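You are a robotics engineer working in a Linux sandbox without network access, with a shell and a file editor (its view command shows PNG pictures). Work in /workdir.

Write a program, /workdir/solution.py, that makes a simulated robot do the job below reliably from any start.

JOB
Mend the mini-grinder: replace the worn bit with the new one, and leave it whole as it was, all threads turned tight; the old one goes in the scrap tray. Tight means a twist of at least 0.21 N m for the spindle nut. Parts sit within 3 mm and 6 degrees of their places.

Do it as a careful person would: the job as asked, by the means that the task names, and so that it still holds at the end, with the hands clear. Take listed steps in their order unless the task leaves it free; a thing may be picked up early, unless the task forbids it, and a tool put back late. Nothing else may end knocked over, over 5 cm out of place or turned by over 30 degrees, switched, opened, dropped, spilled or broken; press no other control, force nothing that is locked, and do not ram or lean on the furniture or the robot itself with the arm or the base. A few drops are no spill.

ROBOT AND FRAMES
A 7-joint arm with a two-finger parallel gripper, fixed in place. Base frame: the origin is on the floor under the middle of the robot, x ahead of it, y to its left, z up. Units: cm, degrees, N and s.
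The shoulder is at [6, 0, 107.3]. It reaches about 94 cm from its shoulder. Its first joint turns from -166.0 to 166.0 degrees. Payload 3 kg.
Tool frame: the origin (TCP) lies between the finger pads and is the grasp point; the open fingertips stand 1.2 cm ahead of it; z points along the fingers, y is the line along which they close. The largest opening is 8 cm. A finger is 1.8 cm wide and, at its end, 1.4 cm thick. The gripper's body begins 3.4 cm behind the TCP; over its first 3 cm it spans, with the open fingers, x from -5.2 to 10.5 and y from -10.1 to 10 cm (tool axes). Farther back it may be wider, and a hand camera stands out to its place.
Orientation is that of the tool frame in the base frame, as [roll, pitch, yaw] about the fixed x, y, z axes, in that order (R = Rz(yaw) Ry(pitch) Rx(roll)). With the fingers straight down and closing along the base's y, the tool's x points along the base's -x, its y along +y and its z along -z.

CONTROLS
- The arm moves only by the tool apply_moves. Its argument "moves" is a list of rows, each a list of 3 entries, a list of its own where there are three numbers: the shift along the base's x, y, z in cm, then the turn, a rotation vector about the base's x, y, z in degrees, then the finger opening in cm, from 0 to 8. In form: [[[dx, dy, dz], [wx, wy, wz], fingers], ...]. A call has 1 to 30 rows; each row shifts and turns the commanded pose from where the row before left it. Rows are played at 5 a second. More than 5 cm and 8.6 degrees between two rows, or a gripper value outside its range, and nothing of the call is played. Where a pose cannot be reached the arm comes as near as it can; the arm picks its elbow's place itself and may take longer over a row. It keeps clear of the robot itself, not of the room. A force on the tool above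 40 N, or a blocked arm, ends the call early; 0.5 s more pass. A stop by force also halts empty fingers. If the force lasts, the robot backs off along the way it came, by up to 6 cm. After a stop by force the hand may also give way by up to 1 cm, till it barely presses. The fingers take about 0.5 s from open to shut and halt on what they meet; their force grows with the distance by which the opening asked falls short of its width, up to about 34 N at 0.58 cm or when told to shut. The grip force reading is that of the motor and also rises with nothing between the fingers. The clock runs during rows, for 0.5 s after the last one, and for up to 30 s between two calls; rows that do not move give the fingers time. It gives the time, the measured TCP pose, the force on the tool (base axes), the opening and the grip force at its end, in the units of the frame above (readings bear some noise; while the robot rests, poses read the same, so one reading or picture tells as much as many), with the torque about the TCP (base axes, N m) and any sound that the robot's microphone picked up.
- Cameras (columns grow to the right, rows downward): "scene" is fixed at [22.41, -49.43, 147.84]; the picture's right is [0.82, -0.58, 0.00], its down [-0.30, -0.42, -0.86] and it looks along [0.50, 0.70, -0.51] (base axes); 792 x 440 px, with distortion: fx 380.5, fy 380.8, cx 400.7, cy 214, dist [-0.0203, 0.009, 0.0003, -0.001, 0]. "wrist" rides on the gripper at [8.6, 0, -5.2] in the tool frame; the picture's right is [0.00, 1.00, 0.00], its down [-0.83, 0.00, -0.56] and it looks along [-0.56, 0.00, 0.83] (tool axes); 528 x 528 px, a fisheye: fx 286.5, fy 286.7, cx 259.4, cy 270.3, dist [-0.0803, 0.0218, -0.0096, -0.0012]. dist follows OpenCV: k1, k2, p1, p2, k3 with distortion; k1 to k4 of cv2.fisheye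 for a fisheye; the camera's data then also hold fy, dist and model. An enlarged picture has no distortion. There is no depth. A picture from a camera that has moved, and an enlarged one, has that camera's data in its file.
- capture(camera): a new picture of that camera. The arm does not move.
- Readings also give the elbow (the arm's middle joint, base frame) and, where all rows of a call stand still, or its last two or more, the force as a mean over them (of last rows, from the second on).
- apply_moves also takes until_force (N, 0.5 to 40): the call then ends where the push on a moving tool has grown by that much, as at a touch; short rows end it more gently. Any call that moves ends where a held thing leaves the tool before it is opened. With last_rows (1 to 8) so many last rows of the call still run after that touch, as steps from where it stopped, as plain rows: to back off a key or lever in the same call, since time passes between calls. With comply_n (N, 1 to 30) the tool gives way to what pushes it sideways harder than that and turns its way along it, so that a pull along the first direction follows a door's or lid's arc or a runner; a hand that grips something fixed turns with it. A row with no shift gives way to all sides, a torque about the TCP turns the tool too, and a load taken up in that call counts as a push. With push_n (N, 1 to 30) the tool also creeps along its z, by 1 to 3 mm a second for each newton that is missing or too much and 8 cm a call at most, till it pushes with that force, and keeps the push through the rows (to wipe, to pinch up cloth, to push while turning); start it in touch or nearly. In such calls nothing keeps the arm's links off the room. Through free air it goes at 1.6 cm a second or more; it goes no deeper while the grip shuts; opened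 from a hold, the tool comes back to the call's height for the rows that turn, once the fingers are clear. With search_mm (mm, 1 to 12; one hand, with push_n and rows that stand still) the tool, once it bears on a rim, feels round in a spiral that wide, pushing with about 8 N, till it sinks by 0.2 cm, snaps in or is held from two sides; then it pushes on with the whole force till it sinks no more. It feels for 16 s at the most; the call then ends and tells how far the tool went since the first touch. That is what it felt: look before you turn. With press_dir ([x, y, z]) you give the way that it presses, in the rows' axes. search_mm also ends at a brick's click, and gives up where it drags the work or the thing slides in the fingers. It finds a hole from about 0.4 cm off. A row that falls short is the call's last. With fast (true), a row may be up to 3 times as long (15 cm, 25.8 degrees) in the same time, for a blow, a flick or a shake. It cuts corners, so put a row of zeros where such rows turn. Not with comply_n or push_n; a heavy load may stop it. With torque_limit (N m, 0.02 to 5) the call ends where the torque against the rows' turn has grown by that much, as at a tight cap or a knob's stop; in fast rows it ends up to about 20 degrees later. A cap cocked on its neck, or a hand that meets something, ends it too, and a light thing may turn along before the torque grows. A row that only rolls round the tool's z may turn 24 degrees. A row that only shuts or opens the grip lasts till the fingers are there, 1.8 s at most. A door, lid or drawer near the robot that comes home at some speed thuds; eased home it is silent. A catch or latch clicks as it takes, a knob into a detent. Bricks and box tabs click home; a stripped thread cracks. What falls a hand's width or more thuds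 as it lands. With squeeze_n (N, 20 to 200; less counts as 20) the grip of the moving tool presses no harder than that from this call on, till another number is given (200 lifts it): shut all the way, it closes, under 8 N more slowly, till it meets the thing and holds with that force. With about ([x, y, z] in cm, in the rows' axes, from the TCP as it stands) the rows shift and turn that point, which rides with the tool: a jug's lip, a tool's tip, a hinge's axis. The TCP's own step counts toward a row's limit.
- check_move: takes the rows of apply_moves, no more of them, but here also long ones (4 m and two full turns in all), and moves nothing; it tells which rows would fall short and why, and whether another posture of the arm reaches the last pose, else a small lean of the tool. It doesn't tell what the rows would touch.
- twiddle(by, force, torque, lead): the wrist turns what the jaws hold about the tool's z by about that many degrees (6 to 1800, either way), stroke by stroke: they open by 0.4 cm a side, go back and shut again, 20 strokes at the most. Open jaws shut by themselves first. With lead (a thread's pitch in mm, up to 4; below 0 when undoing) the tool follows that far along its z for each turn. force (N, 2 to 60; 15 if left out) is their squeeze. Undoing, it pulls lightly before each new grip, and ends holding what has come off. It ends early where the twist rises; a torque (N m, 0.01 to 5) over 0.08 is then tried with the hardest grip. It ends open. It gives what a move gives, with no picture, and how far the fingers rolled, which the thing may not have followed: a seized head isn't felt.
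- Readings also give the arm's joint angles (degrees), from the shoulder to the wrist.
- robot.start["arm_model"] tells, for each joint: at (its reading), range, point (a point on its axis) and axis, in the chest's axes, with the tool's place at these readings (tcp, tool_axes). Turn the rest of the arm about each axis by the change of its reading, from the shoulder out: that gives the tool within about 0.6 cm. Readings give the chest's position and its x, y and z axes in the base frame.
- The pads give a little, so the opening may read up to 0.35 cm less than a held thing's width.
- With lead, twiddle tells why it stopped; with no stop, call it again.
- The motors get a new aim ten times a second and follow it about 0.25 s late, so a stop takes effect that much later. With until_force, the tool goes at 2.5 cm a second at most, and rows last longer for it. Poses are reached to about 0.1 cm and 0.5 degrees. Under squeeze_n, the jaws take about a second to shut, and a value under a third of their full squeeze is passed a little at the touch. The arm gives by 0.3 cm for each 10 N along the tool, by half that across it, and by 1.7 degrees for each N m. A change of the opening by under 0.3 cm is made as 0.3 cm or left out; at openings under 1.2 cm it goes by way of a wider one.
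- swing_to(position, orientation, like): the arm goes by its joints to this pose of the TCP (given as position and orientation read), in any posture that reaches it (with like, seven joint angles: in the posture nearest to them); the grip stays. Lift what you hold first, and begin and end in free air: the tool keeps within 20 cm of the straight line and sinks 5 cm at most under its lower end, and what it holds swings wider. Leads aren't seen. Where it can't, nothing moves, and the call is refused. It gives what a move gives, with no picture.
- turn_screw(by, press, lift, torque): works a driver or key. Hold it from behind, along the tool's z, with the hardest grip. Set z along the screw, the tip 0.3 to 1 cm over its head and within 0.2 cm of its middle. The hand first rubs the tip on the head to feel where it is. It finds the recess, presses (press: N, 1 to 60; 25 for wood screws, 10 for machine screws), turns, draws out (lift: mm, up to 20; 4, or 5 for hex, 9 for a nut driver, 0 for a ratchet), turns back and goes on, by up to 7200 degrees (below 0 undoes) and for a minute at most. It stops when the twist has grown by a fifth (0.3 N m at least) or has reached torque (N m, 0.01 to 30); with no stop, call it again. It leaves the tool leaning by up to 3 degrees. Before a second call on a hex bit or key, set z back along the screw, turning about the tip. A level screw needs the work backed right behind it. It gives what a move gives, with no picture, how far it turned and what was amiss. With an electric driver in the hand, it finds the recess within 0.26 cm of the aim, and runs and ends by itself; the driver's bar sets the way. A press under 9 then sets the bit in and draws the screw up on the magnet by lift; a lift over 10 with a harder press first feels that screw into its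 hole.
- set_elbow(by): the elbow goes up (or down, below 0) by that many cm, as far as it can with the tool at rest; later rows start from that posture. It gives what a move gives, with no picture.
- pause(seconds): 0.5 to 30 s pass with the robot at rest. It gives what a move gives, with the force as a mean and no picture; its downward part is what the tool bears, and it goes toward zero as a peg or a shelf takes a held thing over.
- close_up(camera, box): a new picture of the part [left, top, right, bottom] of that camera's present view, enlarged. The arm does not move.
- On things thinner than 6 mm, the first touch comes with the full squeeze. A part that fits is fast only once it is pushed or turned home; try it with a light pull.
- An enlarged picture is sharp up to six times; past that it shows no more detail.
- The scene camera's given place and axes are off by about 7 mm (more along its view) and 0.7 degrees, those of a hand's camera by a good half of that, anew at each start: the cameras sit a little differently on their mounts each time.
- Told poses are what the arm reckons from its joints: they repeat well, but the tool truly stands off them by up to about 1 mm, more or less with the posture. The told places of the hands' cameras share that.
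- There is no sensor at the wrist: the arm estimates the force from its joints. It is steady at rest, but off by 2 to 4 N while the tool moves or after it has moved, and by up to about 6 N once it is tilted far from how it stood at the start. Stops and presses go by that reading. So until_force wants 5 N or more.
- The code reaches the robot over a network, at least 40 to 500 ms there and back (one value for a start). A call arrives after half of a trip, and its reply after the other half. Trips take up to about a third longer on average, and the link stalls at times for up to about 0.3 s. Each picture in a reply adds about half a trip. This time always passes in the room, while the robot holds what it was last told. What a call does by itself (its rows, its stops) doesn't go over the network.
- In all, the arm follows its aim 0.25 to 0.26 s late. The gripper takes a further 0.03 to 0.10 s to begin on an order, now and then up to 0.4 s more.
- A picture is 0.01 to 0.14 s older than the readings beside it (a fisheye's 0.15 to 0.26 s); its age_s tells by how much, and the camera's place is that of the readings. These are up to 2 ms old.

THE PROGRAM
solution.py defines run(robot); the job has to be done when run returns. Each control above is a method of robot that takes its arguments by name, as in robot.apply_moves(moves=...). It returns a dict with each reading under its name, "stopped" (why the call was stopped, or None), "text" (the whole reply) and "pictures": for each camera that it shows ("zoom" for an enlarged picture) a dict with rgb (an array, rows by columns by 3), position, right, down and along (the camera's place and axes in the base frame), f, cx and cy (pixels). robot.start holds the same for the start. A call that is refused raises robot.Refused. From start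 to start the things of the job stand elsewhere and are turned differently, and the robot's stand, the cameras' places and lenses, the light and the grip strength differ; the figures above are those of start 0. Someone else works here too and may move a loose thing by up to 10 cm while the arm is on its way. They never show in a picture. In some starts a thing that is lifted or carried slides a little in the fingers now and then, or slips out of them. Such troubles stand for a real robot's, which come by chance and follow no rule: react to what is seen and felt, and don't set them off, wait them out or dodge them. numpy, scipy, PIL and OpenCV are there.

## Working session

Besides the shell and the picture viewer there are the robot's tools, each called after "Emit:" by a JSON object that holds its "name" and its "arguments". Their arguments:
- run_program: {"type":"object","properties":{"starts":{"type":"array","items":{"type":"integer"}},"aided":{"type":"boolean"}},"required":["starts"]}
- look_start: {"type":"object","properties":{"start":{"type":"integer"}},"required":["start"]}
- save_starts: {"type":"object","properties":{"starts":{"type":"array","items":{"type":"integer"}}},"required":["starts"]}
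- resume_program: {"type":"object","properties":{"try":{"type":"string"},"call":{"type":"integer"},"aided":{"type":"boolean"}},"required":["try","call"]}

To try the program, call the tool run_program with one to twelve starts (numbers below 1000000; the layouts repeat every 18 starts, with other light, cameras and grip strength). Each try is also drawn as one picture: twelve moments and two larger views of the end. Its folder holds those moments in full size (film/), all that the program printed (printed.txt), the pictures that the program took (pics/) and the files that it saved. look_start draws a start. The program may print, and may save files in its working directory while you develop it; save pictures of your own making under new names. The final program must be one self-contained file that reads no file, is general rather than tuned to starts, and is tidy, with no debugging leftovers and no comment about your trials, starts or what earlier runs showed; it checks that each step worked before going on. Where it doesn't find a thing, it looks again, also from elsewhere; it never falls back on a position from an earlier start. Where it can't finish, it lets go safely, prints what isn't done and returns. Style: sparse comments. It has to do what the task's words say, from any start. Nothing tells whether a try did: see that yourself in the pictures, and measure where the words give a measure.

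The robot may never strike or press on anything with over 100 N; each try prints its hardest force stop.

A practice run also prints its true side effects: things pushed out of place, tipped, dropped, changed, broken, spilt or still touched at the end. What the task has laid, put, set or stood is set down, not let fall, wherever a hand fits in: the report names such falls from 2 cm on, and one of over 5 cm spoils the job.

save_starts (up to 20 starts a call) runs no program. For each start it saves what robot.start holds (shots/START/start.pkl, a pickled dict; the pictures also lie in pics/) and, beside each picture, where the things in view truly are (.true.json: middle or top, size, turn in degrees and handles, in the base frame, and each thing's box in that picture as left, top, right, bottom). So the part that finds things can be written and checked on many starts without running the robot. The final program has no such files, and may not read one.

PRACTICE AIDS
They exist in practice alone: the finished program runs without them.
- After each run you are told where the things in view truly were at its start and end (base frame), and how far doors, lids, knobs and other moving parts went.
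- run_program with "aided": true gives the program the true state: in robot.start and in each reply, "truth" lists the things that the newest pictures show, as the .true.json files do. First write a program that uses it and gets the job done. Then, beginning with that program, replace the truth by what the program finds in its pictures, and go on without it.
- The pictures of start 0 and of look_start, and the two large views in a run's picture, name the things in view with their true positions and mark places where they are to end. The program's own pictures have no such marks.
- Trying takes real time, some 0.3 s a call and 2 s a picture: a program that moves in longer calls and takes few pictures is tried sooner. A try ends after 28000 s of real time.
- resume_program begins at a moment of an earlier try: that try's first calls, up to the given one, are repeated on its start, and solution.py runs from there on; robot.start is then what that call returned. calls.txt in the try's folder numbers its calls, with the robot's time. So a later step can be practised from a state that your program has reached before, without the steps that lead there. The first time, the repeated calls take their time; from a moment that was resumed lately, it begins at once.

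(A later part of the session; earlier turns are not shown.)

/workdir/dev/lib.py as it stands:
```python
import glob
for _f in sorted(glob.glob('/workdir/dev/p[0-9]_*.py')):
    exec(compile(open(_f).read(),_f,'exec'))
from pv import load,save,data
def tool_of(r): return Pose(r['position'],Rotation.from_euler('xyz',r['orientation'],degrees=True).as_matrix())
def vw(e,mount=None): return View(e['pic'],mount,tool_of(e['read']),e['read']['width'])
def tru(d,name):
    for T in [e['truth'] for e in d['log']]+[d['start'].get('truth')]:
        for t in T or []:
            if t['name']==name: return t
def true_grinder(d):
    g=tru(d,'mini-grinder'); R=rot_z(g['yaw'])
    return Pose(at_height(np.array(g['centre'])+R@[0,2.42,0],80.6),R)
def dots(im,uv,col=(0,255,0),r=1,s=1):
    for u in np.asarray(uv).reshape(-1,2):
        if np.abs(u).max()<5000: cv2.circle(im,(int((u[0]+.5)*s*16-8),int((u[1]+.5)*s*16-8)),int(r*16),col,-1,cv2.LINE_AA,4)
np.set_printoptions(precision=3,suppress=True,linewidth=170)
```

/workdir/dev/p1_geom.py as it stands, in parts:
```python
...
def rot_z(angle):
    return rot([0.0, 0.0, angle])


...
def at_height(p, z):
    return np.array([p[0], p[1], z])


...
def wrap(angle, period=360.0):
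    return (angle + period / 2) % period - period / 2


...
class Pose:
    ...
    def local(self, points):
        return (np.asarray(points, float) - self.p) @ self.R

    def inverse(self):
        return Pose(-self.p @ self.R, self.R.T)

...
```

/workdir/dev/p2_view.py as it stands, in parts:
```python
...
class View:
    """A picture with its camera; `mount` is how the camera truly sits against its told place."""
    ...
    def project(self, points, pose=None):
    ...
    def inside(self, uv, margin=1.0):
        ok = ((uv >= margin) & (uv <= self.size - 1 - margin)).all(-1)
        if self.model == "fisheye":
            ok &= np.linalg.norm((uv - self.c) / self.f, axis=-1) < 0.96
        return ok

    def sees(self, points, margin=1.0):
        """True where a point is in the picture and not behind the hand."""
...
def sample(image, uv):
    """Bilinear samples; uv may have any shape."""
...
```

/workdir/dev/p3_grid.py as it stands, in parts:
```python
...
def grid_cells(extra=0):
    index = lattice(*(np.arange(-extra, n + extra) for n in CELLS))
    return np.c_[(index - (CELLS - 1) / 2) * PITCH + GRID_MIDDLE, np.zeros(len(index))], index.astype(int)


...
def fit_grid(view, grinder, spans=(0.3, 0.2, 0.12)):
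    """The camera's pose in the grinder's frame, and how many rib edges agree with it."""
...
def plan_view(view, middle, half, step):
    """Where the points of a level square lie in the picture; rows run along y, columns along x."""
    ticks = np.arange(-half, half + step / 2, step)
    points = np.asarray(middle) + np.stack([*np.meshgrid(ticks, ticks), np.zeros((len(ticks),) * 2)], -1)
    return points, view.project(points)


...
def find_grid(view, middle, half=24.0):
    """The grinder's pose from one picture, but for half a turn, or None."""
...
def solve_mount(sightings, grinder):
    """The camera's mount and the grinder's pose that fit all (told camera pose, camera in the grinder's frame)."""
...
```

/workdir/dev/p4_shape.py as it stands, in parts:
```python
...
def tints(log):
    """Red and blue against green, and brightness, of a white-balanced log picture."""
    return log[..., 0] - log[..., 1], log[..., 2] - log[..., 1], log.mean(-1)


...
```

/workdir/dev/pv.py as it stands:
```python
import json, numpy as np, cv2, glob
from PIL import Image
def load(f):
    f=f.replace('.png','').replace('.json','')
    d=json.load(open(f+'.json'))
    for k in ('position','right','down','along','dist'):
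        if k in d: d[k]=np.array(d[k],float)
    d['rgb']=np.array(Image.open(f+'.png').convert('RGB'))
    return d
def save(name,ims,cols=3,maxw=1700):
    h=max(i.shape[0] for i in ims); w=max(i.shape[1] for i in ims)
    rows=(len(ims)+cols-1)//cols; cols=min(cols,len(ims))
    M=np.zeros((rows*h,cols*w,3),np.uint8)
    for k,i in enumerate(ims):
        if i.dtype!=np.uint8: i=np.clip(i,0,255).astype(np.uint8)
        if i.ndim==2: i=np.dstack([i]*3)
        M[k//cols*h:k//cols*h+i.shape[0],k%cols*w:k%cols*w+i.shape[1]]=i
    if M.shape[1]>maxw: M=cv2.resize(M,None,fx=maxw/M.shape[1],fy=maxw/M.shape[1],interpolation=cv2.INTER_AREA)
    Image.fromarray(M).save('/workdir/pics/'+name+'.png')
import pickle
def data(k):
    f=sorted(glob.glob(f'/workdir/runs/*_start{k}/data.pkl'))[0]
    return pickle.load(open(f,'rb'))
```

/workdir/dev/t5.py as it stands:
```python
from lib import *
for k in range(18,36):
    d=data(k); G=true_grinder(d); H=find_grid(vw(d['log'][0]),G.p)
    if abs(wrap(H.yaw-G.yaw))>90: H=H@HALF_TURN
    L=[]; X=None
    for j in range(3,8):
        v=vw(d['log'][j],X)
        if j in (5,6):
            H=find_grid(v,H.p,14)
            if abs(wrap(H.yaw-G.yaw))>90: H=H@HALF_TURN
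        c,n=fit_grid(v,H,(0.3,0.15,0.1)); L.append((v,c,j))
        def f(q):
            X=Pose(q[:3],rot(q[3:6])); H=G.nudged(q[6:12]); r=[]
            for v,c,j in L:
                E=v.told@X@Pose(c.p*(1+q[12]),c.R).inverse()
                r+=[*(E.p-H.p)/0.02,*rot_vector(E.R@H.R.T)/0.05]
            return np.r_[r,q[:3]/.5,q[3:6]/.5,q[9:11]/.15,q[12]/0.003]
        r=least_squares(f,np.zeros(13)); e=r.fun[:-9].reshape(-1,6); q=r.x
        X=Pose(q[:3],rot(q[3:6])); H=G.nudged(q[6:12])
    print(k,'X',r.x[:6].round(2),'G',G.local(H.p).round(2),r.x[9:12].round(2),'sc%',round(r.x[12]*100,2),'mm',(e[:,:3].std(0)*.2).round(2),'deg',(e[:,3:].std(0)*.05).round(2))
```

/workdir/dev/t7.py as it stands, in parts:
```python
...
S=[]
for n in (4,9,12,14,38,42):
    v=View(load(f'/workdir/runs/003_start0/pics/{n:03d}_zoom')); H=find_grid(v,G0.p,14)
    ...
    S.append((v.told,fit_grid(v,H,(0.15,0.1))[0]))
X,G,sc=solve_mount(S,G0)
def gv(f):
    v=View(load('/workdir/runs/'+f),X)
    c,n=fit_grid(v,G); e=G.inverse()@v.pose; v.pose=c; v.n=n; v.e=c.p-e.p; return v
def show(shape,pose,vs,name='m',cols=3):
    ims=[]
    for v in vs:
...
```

View /workdir/pics/m.png

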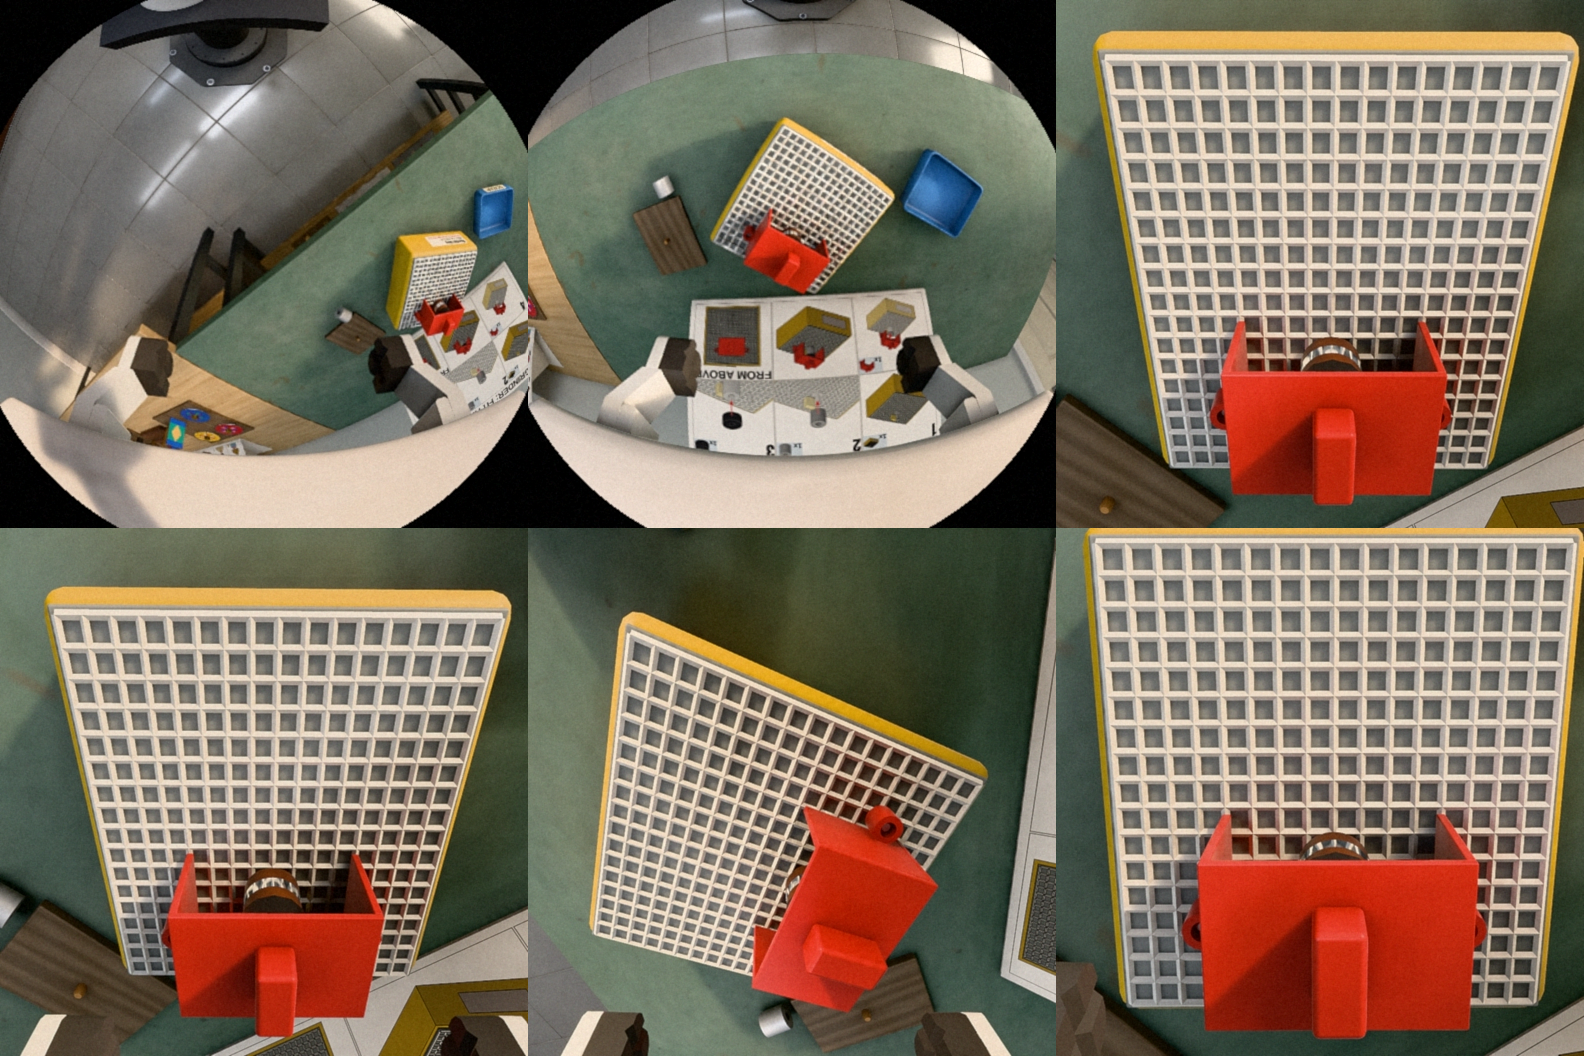

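```bash
cd /workdir/dev; ls ../runs/003_start0/pics | grep zoom.png | tr '\n' ' '; echo; ls ../runs/002_start0/pics | grep zoom.png| tr '\n' ' '; echo; ls ../runs/005_start0/pics | grep zoom.png| tr '\n' ' '; echo; ls ../runs/006_start0/pics | grep zoom.png| tr '\n' ' '; echo; cat > t8.py <<'E'
from lib import *
G0=Pose([51.88,47.22,80.55],rot_z(-66))
for f in sorted(glob.glob('/workdir/runs/00[23]_start0/pics/*_zoom.png')):
    v=View(load(f)); v.dbg=None
    H=find_grid(v,G0.p,14)
    if H is None: print(f[-30:],None,v.dbg); continue
    if abs(wrap(H.yaw-G0.yaw))>90: H=H@HALF_TURN
    print(f[-30:],G0.local(H.p).round(2),round(H.yaw,2),np.round(v.dbg,2),G0.local(v.pose.p).round(1),round(v.f[0]))
E
python3 t8.py
```

```text
003_zoom.png 004_zoom.png 007_zoom.png 009_zoom.png 012_zoom.png 014_zoom.png 018_zoom.png 020_zoom.png 027_zoom.png 032_zoom.png 036_zoom.png 038_zoom.png 039_zoom.png 042_zoom.png 043_zoom.png 045_zoom.png 046_zoom.png 049_zoom.png 050_zoom.png 052_zoom.png 053_zoom.png 
001_zoom.png 003_zoom.png 005_zoom.png 008_zoom.png 011_zoom.png 014_zoom.png 
035_zoom.png 038_zoom.png 041_zoom.png 045_zoom.png 049_zoom.png 050_zoom.png 053_zoom.png 057_zoom.png 064_zoom.png 069_zoom.png 070_zoom.png 072_zoom.png 073_zoom.png 078_zoom.png 080_zoom.png 084_zoom.png 087_zoom.png 089_zoom.png 
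091_zoom.png 093_zoom.png 097_zoom.png 105_zoom.png 107_zoom.png 110_zoom.png 112_zoom.png 115_zoom.png 118_zoom.png 121_zoom.png 
s/002_start0/pics/001_zoom.png None None
s/002_start0/pics/003_zoom.png None None
s/002_start0/pics/005_zoom.png None None
s/002_start0/pics/008_zoom.png None (np.float32(0.71968645), 294, np.float64(2.0))
s/002_start0/pics/011_zoom.png None (np.float32(0.5721259), 235, np.float64(0.0))
s/002_start0/pics/014_zoom.png [ 0.28 -0.57 -0.55] -66.0 [  0.45 165.     7.5 ] [ 1.7  8.5 17.7] 469
s/003_start0/pics/003_zoom.png None (np.float32(0.76824427), 308, np.float64(0.0))
s/003_start0/pics/004_zoom.png [-0.31  0.1  -0.23] -65.85 [  0.56 204.     3.  ] [ 0.  -8.7 24.7] 469
s/003_start0/pics/007_zoom.png None (np.float32(0.5689993), 234, np.float64(0.5))
s/003_start0/pics/009_zoom.png [ 0.28 -0.57 -0.48] -66.21 [  0.44 162.     4.5 ] [ 1.5  8.4 16.7] 450
s/003_start0/pics/012_zoom.png [-0.33  1.95 -0.13] -65.4 [  0.64 231.     4.  ] [-0.1 -8.8 16.6] 450
s/003_start0/pics/014_zoom.png [ 0.14  0.28 -0.23] -66.02 [  0.65 218.     4.5 ] [-7.5 -4.4 16.6] 450
s/003_start0/pics/018_zoom.png None None
s/003_start0/pics/020_zoom.png None None
s/003_start0/pics/027_zoom.png [-0.27  0.1  -0.15] -65.94 [  0.66 265.     6.5 ] [ 0.1 -8.1 20.2] 374
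s/003_start0/pics/032_zoom.png None None
s/003_start0/pics/036_zoom.png [-0.33  0.07 -0.45] -64.63 [  0.61 236.     6.  ] [-17.  -16.6  21.7] 374
s/003_start0/pics/038_zoom.png [-0.31  0.1  -0.19] -65.91 [  0.61 239.     4.  ] [ 0.  -8.7 12.7] 450
s/003_start0/pics/039_zoom.png None None
s/003_start0/pics/042_zoom.png None (np.float32(0.5729582), 161, np.float64(2.0))
s/003_start0/pics/043_zoom.png None None
s/003_start0/pics/045_zoom.png [ 0.15 -0.42 -0.28] -65.36 [  0.53 235.     6.  ] [ 1.5  8.5 12.7] 450
s/003_start0/pics/046_zoom.png None None
s/003_start0/pics/049_zoom.png None (np.float32(0.57885236), 240, np.float64(1.5))
s/003_start0/pics/050_zoom.png None None
s/003_start0/pics/052_zoom.png None (np.float32(0.57012343), 244, np.float64(2.0))
s/003_start0/pics/053_zoom.png None None
```

```bash
cd /workdir/dev; python3 - <<'E'
s=open('t7.py').read()
s=s.replace("for n in (4,9,12,14,38,42):","for n in (4,9,14,27,38,45):")
s=s.replace("X,G,sc=solve_mount(S,G0)\n","""X,G,sc=solve_mount(S,G0)
S=[]
for n in (3,4,7,9,12,14,27,38,42,45,49,52):
    v=View(load(f'/workdir/runs/003_start0/pics/{n:03d}_zoom'),X); S.append((v.told,fit_grid(v,G)[0]))
X,G,sc=solve_mount(S,G0)
""")
open('t7.py','w').write(s)
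E
python3 t7.py
```

```text
12 [-0.183 -0.4    0.282] [ 0.031 -0.345  0.199] [51.824 47.202 79.978] -66.01996365007932 0.2754586284598446
[(261, [-0.01, 0.18, 0.08]), (314, [-0.02, -0.07, -0.1]), (271, [-0.01, -0.03, 0.01]), (336, [-0.06, 0.07, 0.05]), (320, [-0.22, -0.09, 0.01]), (56, [-0.09, 0.12, 0.16]), (334, [-0.11, -0.11, 0.11]), (323, [0.04, -0.02, -0.0]), (287, [0.02, -0.05, 0.1]), (386, [-0.05, 0.12, 0.13]), (433, [0.04, 0.07, 0.15]), (78, [-0.09, -0.02, 0.15]), (380, [0.07, -0.02, 0.01]), (25, [-0.68, -0.45, 0.54]), (420, [0.1, -0.06, 0.07]), (72, [0.06, -0.05, 0.12]), (407, [-0.03, -0.05, -0.01]), (73, [-0.03, -0.03, -0.02])]
[ 0.007 -0.046  3.636  1.342  1.405  0.416] med 0.61
[188, 428, 80, 63]
[-0.018 -0.048  1.703  1.216  2.525  0.419] med 0.97
[ 0.001  0.727  2.596  3.777  2.523  4.852  0.697  1.386  1.652  0.065  4.348  1.024  0.679 -0.001  1.55   0.309] med 0.7
```

```bash
cd /workdir/dev; time python3 t5.py; python3 - <<'E'
from lib import *
for k in (18,22,32,34):
    d=data(k); print(k,[e['pic'].get('age_s') for e in d['log']], d['start']['chest position'])
print(d['start']['arm_model']); print(d['log'][3]['pic'].keys())
E
```

```text
18 X [-0.06 -0.49 -0.28  0.08  0.04 -0.24] G [ 0.02  0.11 -0.21] [ 0.35 -0.27  0.32] sc% 0.04 mm [0.24 0.27 0.19] deg [0.09 0.14 0.09]
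19 X [-0.12  0.12  0.53  0.41  0.03 -0.27] G [-0.04 -0.02  0.01] [ 0.26  0.1  -0.43] sc% 0.1 mm [0.12 0.14 0.28] deg [0.09 0.07 0.05]
20 X [-0.04 -0.12 -0.13 -0.01  0.52  0.6 ] G [-0.03 -0.05 -0.12] [ 0.26  0.   -0.44] sc% 0.0 mm [0.07 0.13 0.31] deg [0.1  0.09 0.09]
21 X [-0.04 -0.51 -0.33  0.05  0.02 -0.27] G [ 0.02 -0.02 -0.04] [ 0.2  -0.06 -0.15] sc% -0.0 mm [0.08 0.09 0.13] deg [0.1  0.15 0.03]
22 X [-0.63  0.34  0.04  0.06  0.6  -0.27] G [ 0.04 -0.02 -0.31] [ 0.3  -0.17  0.27] sc% 0.48 mm [1.05 1.02 0.41] deg [0.17 0.13 0.18]
23 X [ 0.12  0.16 -0.76  0.06  0.28  0.2 ] G [0.11 0.12 0.02] [ 0.13 -0.21  0.22] sc% 0.38 mm [0.5  0.24 0.53] deg [0.14 0.17 0.08]
24 X [0.04 0.21 0.16 0.96 0.22 0.22] G [-0.01  0.03 -0.12] [ 0.    0.   -0.31] sc% 0.03 mm [0.21 0.12 0.17] deg [0.09 0.06 0.07]
25 X [-0.37 -0.33 -0.65 -0.17  0.22  0.09] G [-0.01 -0.02 -0.06] [ 0.35 -0.08  0.38] sc% -0.35 mm [0.43 0.26 0.14] deg [0.1  0.16 0.1 ]
26 X [-0.51 -0.12  0.35  0.15 -0.05 -0.35] G [-0.12 -0.05 -0.17] [ 0.12  0.08 -0.58] sc% 0.12 mm [0.14 0.08 0.12] deg [0.09 0.09 0.05]
27 X [-0.05  0.2   0.19  0.13 -0.05  0.32] G [ 0.02  0.01 -0.15] [ 0.08 -0.03  0.26] sc% 0.01 mm [0.08 0.17 0.16] deg [0.09 0.12 0.04]
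28 X [ 0.02 -0.07 -0.11  0.1  -0.64  1.23] G [ 0.05 -0.1  -0.07] [ 0.09 -0.   -0.89] sc% 0.28 mm [0.17 0.1  0.29] deg [0.1  0.09 0.14]
29 X [-0.21  0.13  0.12  0.01  0.14 -0.2 ] G [ 0.03 -0.01  0.02] [ 0.1  -0.06 -0.11] sc% 0.12 mm [0.08 0.05 0.13] deg [0.1  0.1  0.04]
30 X [-0.01  0.25  0.51  0.16 -0.04  0.13] G [ 0.04  0.04 -0.09] [ 0.27 -0.09 -0.23] sc% 0.43 mm [0.12 0.21 0.23] deg [0.1  0.13 0.03]
31 X [-0.32  0.33  0.04 -0.02 -0.41 -0.12] G [ 0.05  0.08 -0.05] [ 0.03 -0.02 -0.49] sc% 0.05 mm [0.05 0.16 0.22] deg [0.09 0.06 0.04]
32 X [ 0.66 -0.22  0.33 -0.11  0.27  0.04] G [-0.06 -0.07 -0.41] [0.11 0.32 0.42] sc% 0.17 mm [1.25 1.49 0.58] deg [0.55 0.49 0.14]
33 X [-0.04 -0.14  1.12  0.03  0.04  0.17] G [ 0.01  0.04 -0.02] [ 0.17 -0.21 -0.23] sc% 0.03 mm [0.17 0.08 0.23] deg [0.09 0.12 0.03]
34 X [-0.08 -0.19 -0.44  0.59  0.46 -1.26] G [-0.13  0.04 -0.23] [ 0.61 -0.23  1.13] sc% 0.03 mm [0.92 1.58 0.76] deg [0.26 0.27 0.19]
35 X [-0.07  0.03  0.19 -0.03 -0.33  0.5 ] G [ 0.14 -0.03 -0.12] [ 0.07 -0.2  -0.96] sc% 0.06 mm [0.51 0.21 0.63] deg [0.15 0.05 0.19]
18 [0.211, 0.189, 0.187, 0.207, 0.209, 0.207, 0.188, 0.185, 0.201, 0.181, 0.202] [-0.01, 0.01, 107.29]
22 [0.191, 0.185, 0.17, 0.188, 0.181, 0.173, 0.187, 0.197, 0.194, 0.175, 0.195] [-0.02, 0.02, 107.31]
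32 [0.219, 0.234, 0.221, 0.239, 0.213, 0.231, 0.213, 0.214, 0.229, 0.23, 0.224] [-0.01, 0.01, 107.3]
34 [0.21, 0.205, 0.211, 0.229, 0.233, 0.212, 0.228, 0.237, 0.235, 0.235, 0.204] [-0.0, -0.02, 107.3]
{'at': [26.25, -13.58, 0.52, 132.08, 0.49, 61.38, 26.77], 'range': [[-164.0, 164.0], [-99.0, 99.0], [-164.0, 164.0], [6.0, 174.0], [-164.0, 164.0], [-33.0, 179.0], [-209.0, 119.0]], 'point': [[6.0, 0.0, 0.0], [6.0, 0.0, 0.0], [-0.66, -3.28, 30.72], [6.5, 0.33, 32.65], [40.16, 17.27, 21.59], [40.16, 17.27, 21.59], [48.03, 21.26, 10.9]], 'axis': [[0.0, 0.0, 1.0], [-0.4423, 0.8969, 0.0], [-0.2106, -0.1039, 0.972], [-0.4501, 0.893, -0.0021], [0.7853, 0.3947, -0.4771], [-0.4465, 0.8948, 0.0054], [-0.0005, 0.0058, -1.0]], 'slides': [False, False, False, False, False, False, False], 'tcp': [48.03, 21.32, 0.9], 'tool_axes': [[-1.0, 0.0044, 0.0005], [0.0044, 1.0, 0.0058], [-0.0005, 0.0058, -1.0]]}
dict_keys(['position', 'right', 'down', 'along', 'f', 'cx', 'cy', 'age_s', 'rgb'])
real	0m10.042s
user	0m9.929s
sys	0m0.269s
```

```bash
cd /workdir/dev; cat > t8.py <<'E'
from lib import *
def white_of(v,G):
    cam,_=fit_grid(v,G)
    cells,_=grid_cells()
    pts=cells[cells[:,1]<-3.5]+np.r_[PITCH/2,0]
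    c=sample(v.log,v.project(pts,cam))
    c=c[np.ptp(c,axis=1)<.5]
    return np.median(c,0)
ims=[]
for k in range(18,36):
    d=data(k); G=true_grinder(d); v=vw(d['log'][0]); H=find_grid(v,G.p)
    if abs(wrap(H.yaw-G.yaw))>90: H=H@HALF_TURN
    w=white_of(v,H)
    v.pose=G@(H.inverse()@v.pose)
    pts,uv=plan_view(v,at_height(G.p,73),40,.25)
    L=sample(v.log,uv)-w
    im=np.exp(L+5.4)-12
    ims.append(im[::-1]*v.inside(uv)[::-1,:,None])
    print(k,w.round(2))
save('m',ims,6,1930)
E
python3 t8.py
```

```text
18 [5.27 5.26 5.24]
19 [5.48 5.45 5.41]
20 [5.39 5.28 5.21]
21 [5.43 5.42 5.4 ]
22 [5.46 5.41 5.33]
23 [5.23 5.24 5.25]
24 [5.38 5.36 5.31]
25 [5.29 5.3  5.3 ]
26 [5.48 5.45 5.4 ]
27 [5.3  5.22 5.19]
28 [5.29 5.28 5.27]
29 [5.31 5.28 5.26]
30 [5.19 5.15 5.09]
31 [5.39 5.36 5.33]
32 [5.24 5.21 5.17]
33 [5.47 5.47 5.42]
34 [5.27 5.29 5.3 ]
35 [5.53 5.52 5.5 ]
```

View /workdir/pics/m.png

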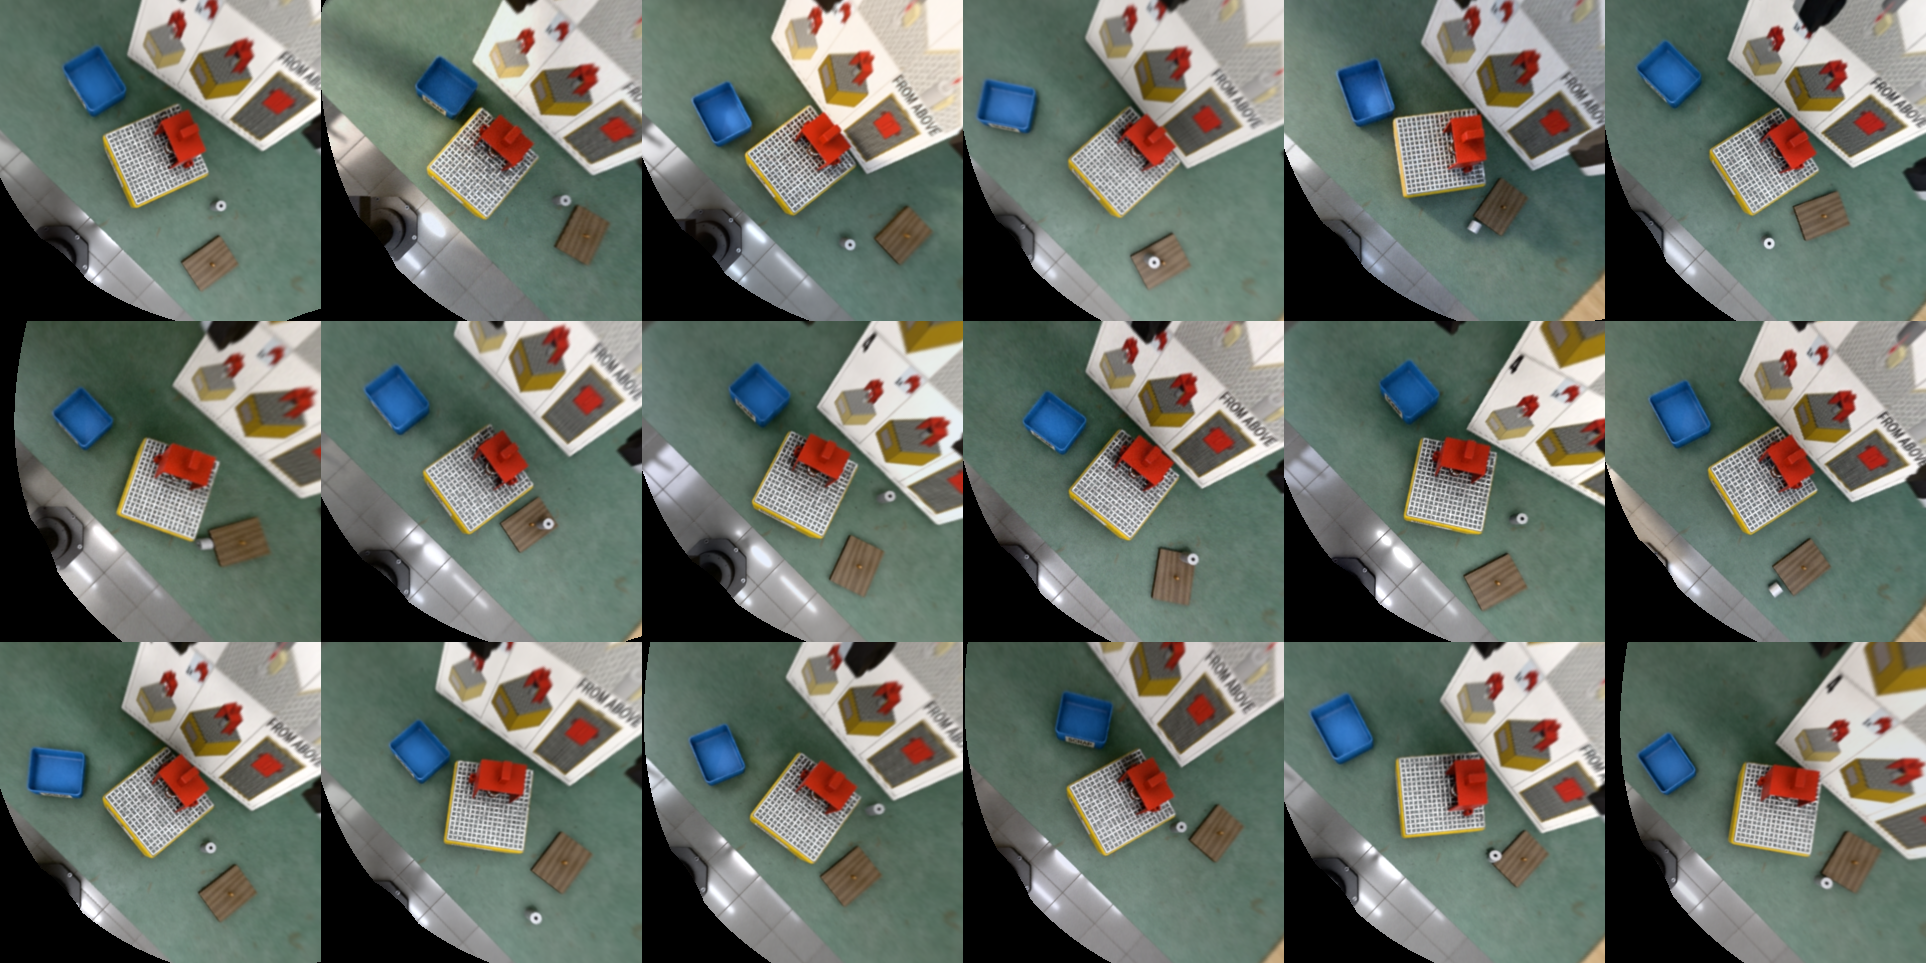

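```bash
cd /workdir/dev; cat > t9.py <<'E'
from lib import *
def white_of(v,G):
    cam,_=fit_grid(v,G)
    cells,_=grid_cells()
    pts=cells[cells[:,1]<-3.5]+np.r_[PITCH/2,0]
    c=sample(v.log,v.project(pts,cam))
    c=c[np.ptp(c,axis=1)<.5]
    return np.median(c,0)
ims=[]
import pickle
out={}
for k in range(18,36):
    d=data(k); G=true_grinder(d); v=vw(d['log'][0]); H=find_grid(v,G.p)
    if abs(wrap(H.yaw-G.yaw))>90: H=H@HALF_TURN
    w=white_of(v,H)
    v.pose=G@(H.inverse()@v.pose)
    pts,uv=plan_view(v,at_height(G.p,73),40,.25)
    L=sample(v.log,uv)-w
    r,b,l=tints(L)
    def at(p): return np.array(tints(sample(v.log,v.project(np.array([p])))[0]-w)).round(2)
    B=tru(d,'new bit'); T=tru(d,'mini scrap')
    tab=(r<-.05)&(b<.12)&(b>-.5)&v.sees(pts)
    tab=cv2.erode(tab.astype(np.uint8),np.ones((7,7)))>0
    print(k,'bit',at(np.array(B['centre'])+[.8,0,1.25]),'tray',at(T['top']),'hood',at(G([2,1,5])),'yel',at(G([0,-11.2,-1])),'table r',np.percentile(r[tab],[1,50,99]).round(2),'b',np.percentile(b[tab],[1,50,99]).round(2),'l',np.percentile(l[tab],[1,50,99]).round(2))
    im=np.dstack([128+r*400,128+0*r,128+b*400])
    ims.append(im[::-1]*v.inside(uv)[::-1,:,None])
save('m',ims,6,1930)
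E
python3 t9.py
```

```text
18 bit [-0.2  -0.11 -0.63] tray [-0.87  0.48 -0.81] hood [ 1.34 -0.59 -1.26] yel [ 0.17 -1.4  -0.69] table r [-0.34 -0.19 -0.14] b [-0.23 -0.11 -0.07] l [-1.23 -0.62 -0.4 ]
19 bit [-0.05  0.03 -0.25] tray [-0.88  0.46 -0.95] hood [ 1.33 -0.58 -1.44] yel [ 0.17 -1.12 -0.55] table r [-0.27 -0.17 -0.1 ] b [-0.24 -0.12 -0.07] l [-1.04 -0.61 -0.33]
20 bit [-0.05  0.05 -0.04] tray [-0.66  0.46 -0.56] hood [ 1.35 -0.67 -1.42] yel [ 0.18 -1.29 -0.64] table r [-0.26 -0.19 -0.12] b [-0.26 -0.1  -0.06] l [-1.08 -0.67 -0.44]
21 bit [-0.01  0.03  0.07] tray [-0.6   0.44 -0.56] hood [ 1.27 -0.42 -1.13] yel [ 0.17 -1.13 -0.62] table r [-0.24 -0.17 -0.13] b [-0.16 -0.09 -0.06] l [-1.04 -0.55 -0.34]
22 bit [-0.24 -0.03 -1.01] tray [-0.58  0.44 -0.47] hood [ 1.36 -0.7  -1.46] yel [ 0.16 -0.43 -0.15] table r [-0.36 -0.19 -0.11] b [-0.21 -0.08 -0.02] l [-1.28 -0.62 -0.38]
23 bit [-0.02  0.03  0.1 ] tray [-0.84  0.47 -0.73] hood [ 1.41 -0.43 -1.27] yel [ 0.16 -1.31 -0.71] table r [-0.36 -0.2  -0.15] b [-0.16 -0.08 -0.05] l [-1.19 -0.63 -0.43]
24 bit [ 0.01  0.01 -0.2 ] tray [-0.87  0.47 -0.86] hood [ 1.33 -0.83 -1.44] yel [ 0.16 -1.   -0.56] table r [-0.35 -0.19 -0.14] b [-0.3  -0.16 -0.08] l [-1.3  -0.8  -0.54]
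25 bit [ 0.1  -0.17 -0.72] tray [-0.79  0.47 -0.73] hood [ 1.33 -0.53 -1.3 ] yel [ 0.17 -1.36 -0.7 ] table r [-0.3  -0.19 -0.14] b [-0.17 -0.09 -0.07] l [-1.08 -0.62 -0.41]
26 bit [-0.02  0.   -0.17] tray [-0.89  0.49 -0.91] hood [ 1.3  -0.65 -1.36] yel [ 0.17 -1.38 -0.7 ] table r [-0.32 -0.18 -0.14] b [-0.2  -0.11 -0.04] l [-1.2  -0.64 -0.45]
27 bit [-0.01  0.03  0.02] tray [-0.9   0.5  -0.79] hood [ 1.38 -0.47 -1.24] yel [ 0.16 -1.34 -0.63] table r [-0.36 -0.2  -0.13] b [-0.21 -0.1  -0.05] l [-1.27 -0.67 -0.42]
28 bit [ 0.    0.02 -0.1 ] tray [-1.02  0.49 -0.97] hood [ 1.37 -0.6  -1.4 ] yel [ 0.17 -1.35 -0.65] table r [-0.39 -0.2  -0.14] b [-0.2  -0.11 -0.06] l [-1.3  -0.66 -0.46]
29 bit [-0.09  0.01 -0.34] tray [-0.7   0.45 -0.67] hood [ 1.35 -0.49 -1.33] yel [ 0.19 -1.49 -0.76] table r [-0.33 -0.2  -0.12] b [-0.21 -0.09 -0.05] l [-1.16 -0.66 -0.48]
30 bit [-0.08 -0.04 -0.37] tray [-0.73  0.47 -0.61] hood [ 1.28 -0.63 -1.22] yel [ 0.17 -1.26 -0.64] table r [-0.31 -0.2  -0.13] b [-0.23 -0.11 -0.06] l [-1.13 -0.64 -0.41]
31 bit [-0.01  0.03  0.09] tray [-0.81  0.47 -0.71] hood [ 1.32 -0.58 -1.32] yel [ 0.16 -0.95 -0.46] table r [-0.32 -0.19 -0.14] b [-0.23 -0.11 -0.07] l [-1.22 -0.64 -0.44]
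32 bit [-0.1  -0.06 -0.56] tray [-0.71  0.47 -0.65] hood [ 1.31 -0.61 -1.38] yel [ 0.17 -1.23 -0.62] table r [-0.3  -0.19 -0.13] b [-0.22 -0.12 -0.06] l [-1.15 -0.72 -0.5 ]
33 bit [-0.19 -0.11 -0.79] tray [-0.93  0.5  -1.07] hood [ 1.28 -0.62 -1.35] yel [ 0.17 -1.38 -0.73] table r [-0.32 -0.19 -0.13] b [-0.25 -0.11 -0.06] l [-1.38 -0.72 -0.45]
34 bit [ 0.16 -0.2  -0.71] tray [-0.71  0.45 -0.58] hood [ 1.35 -0.48 -1.21] yel [ 0.16 -1.09 -0.6 ] table r [-0.33 -0.19 -0.14] b [-0.21 -0.09 -0.07] l [-1.22 -0.6  -0.41]
35 bit [ 0.01  0.02 -0.22] tray [-0.72  0.46 -0.72] hood [ 1.35 -0.61 -1.36] yel [ 0.12 -0.77 -0.6 ] table r [-0.34 -0.18 -0.13] b [-0.25 -0.11 -0.07] l [-1.32 -0.72 -0.45]
```

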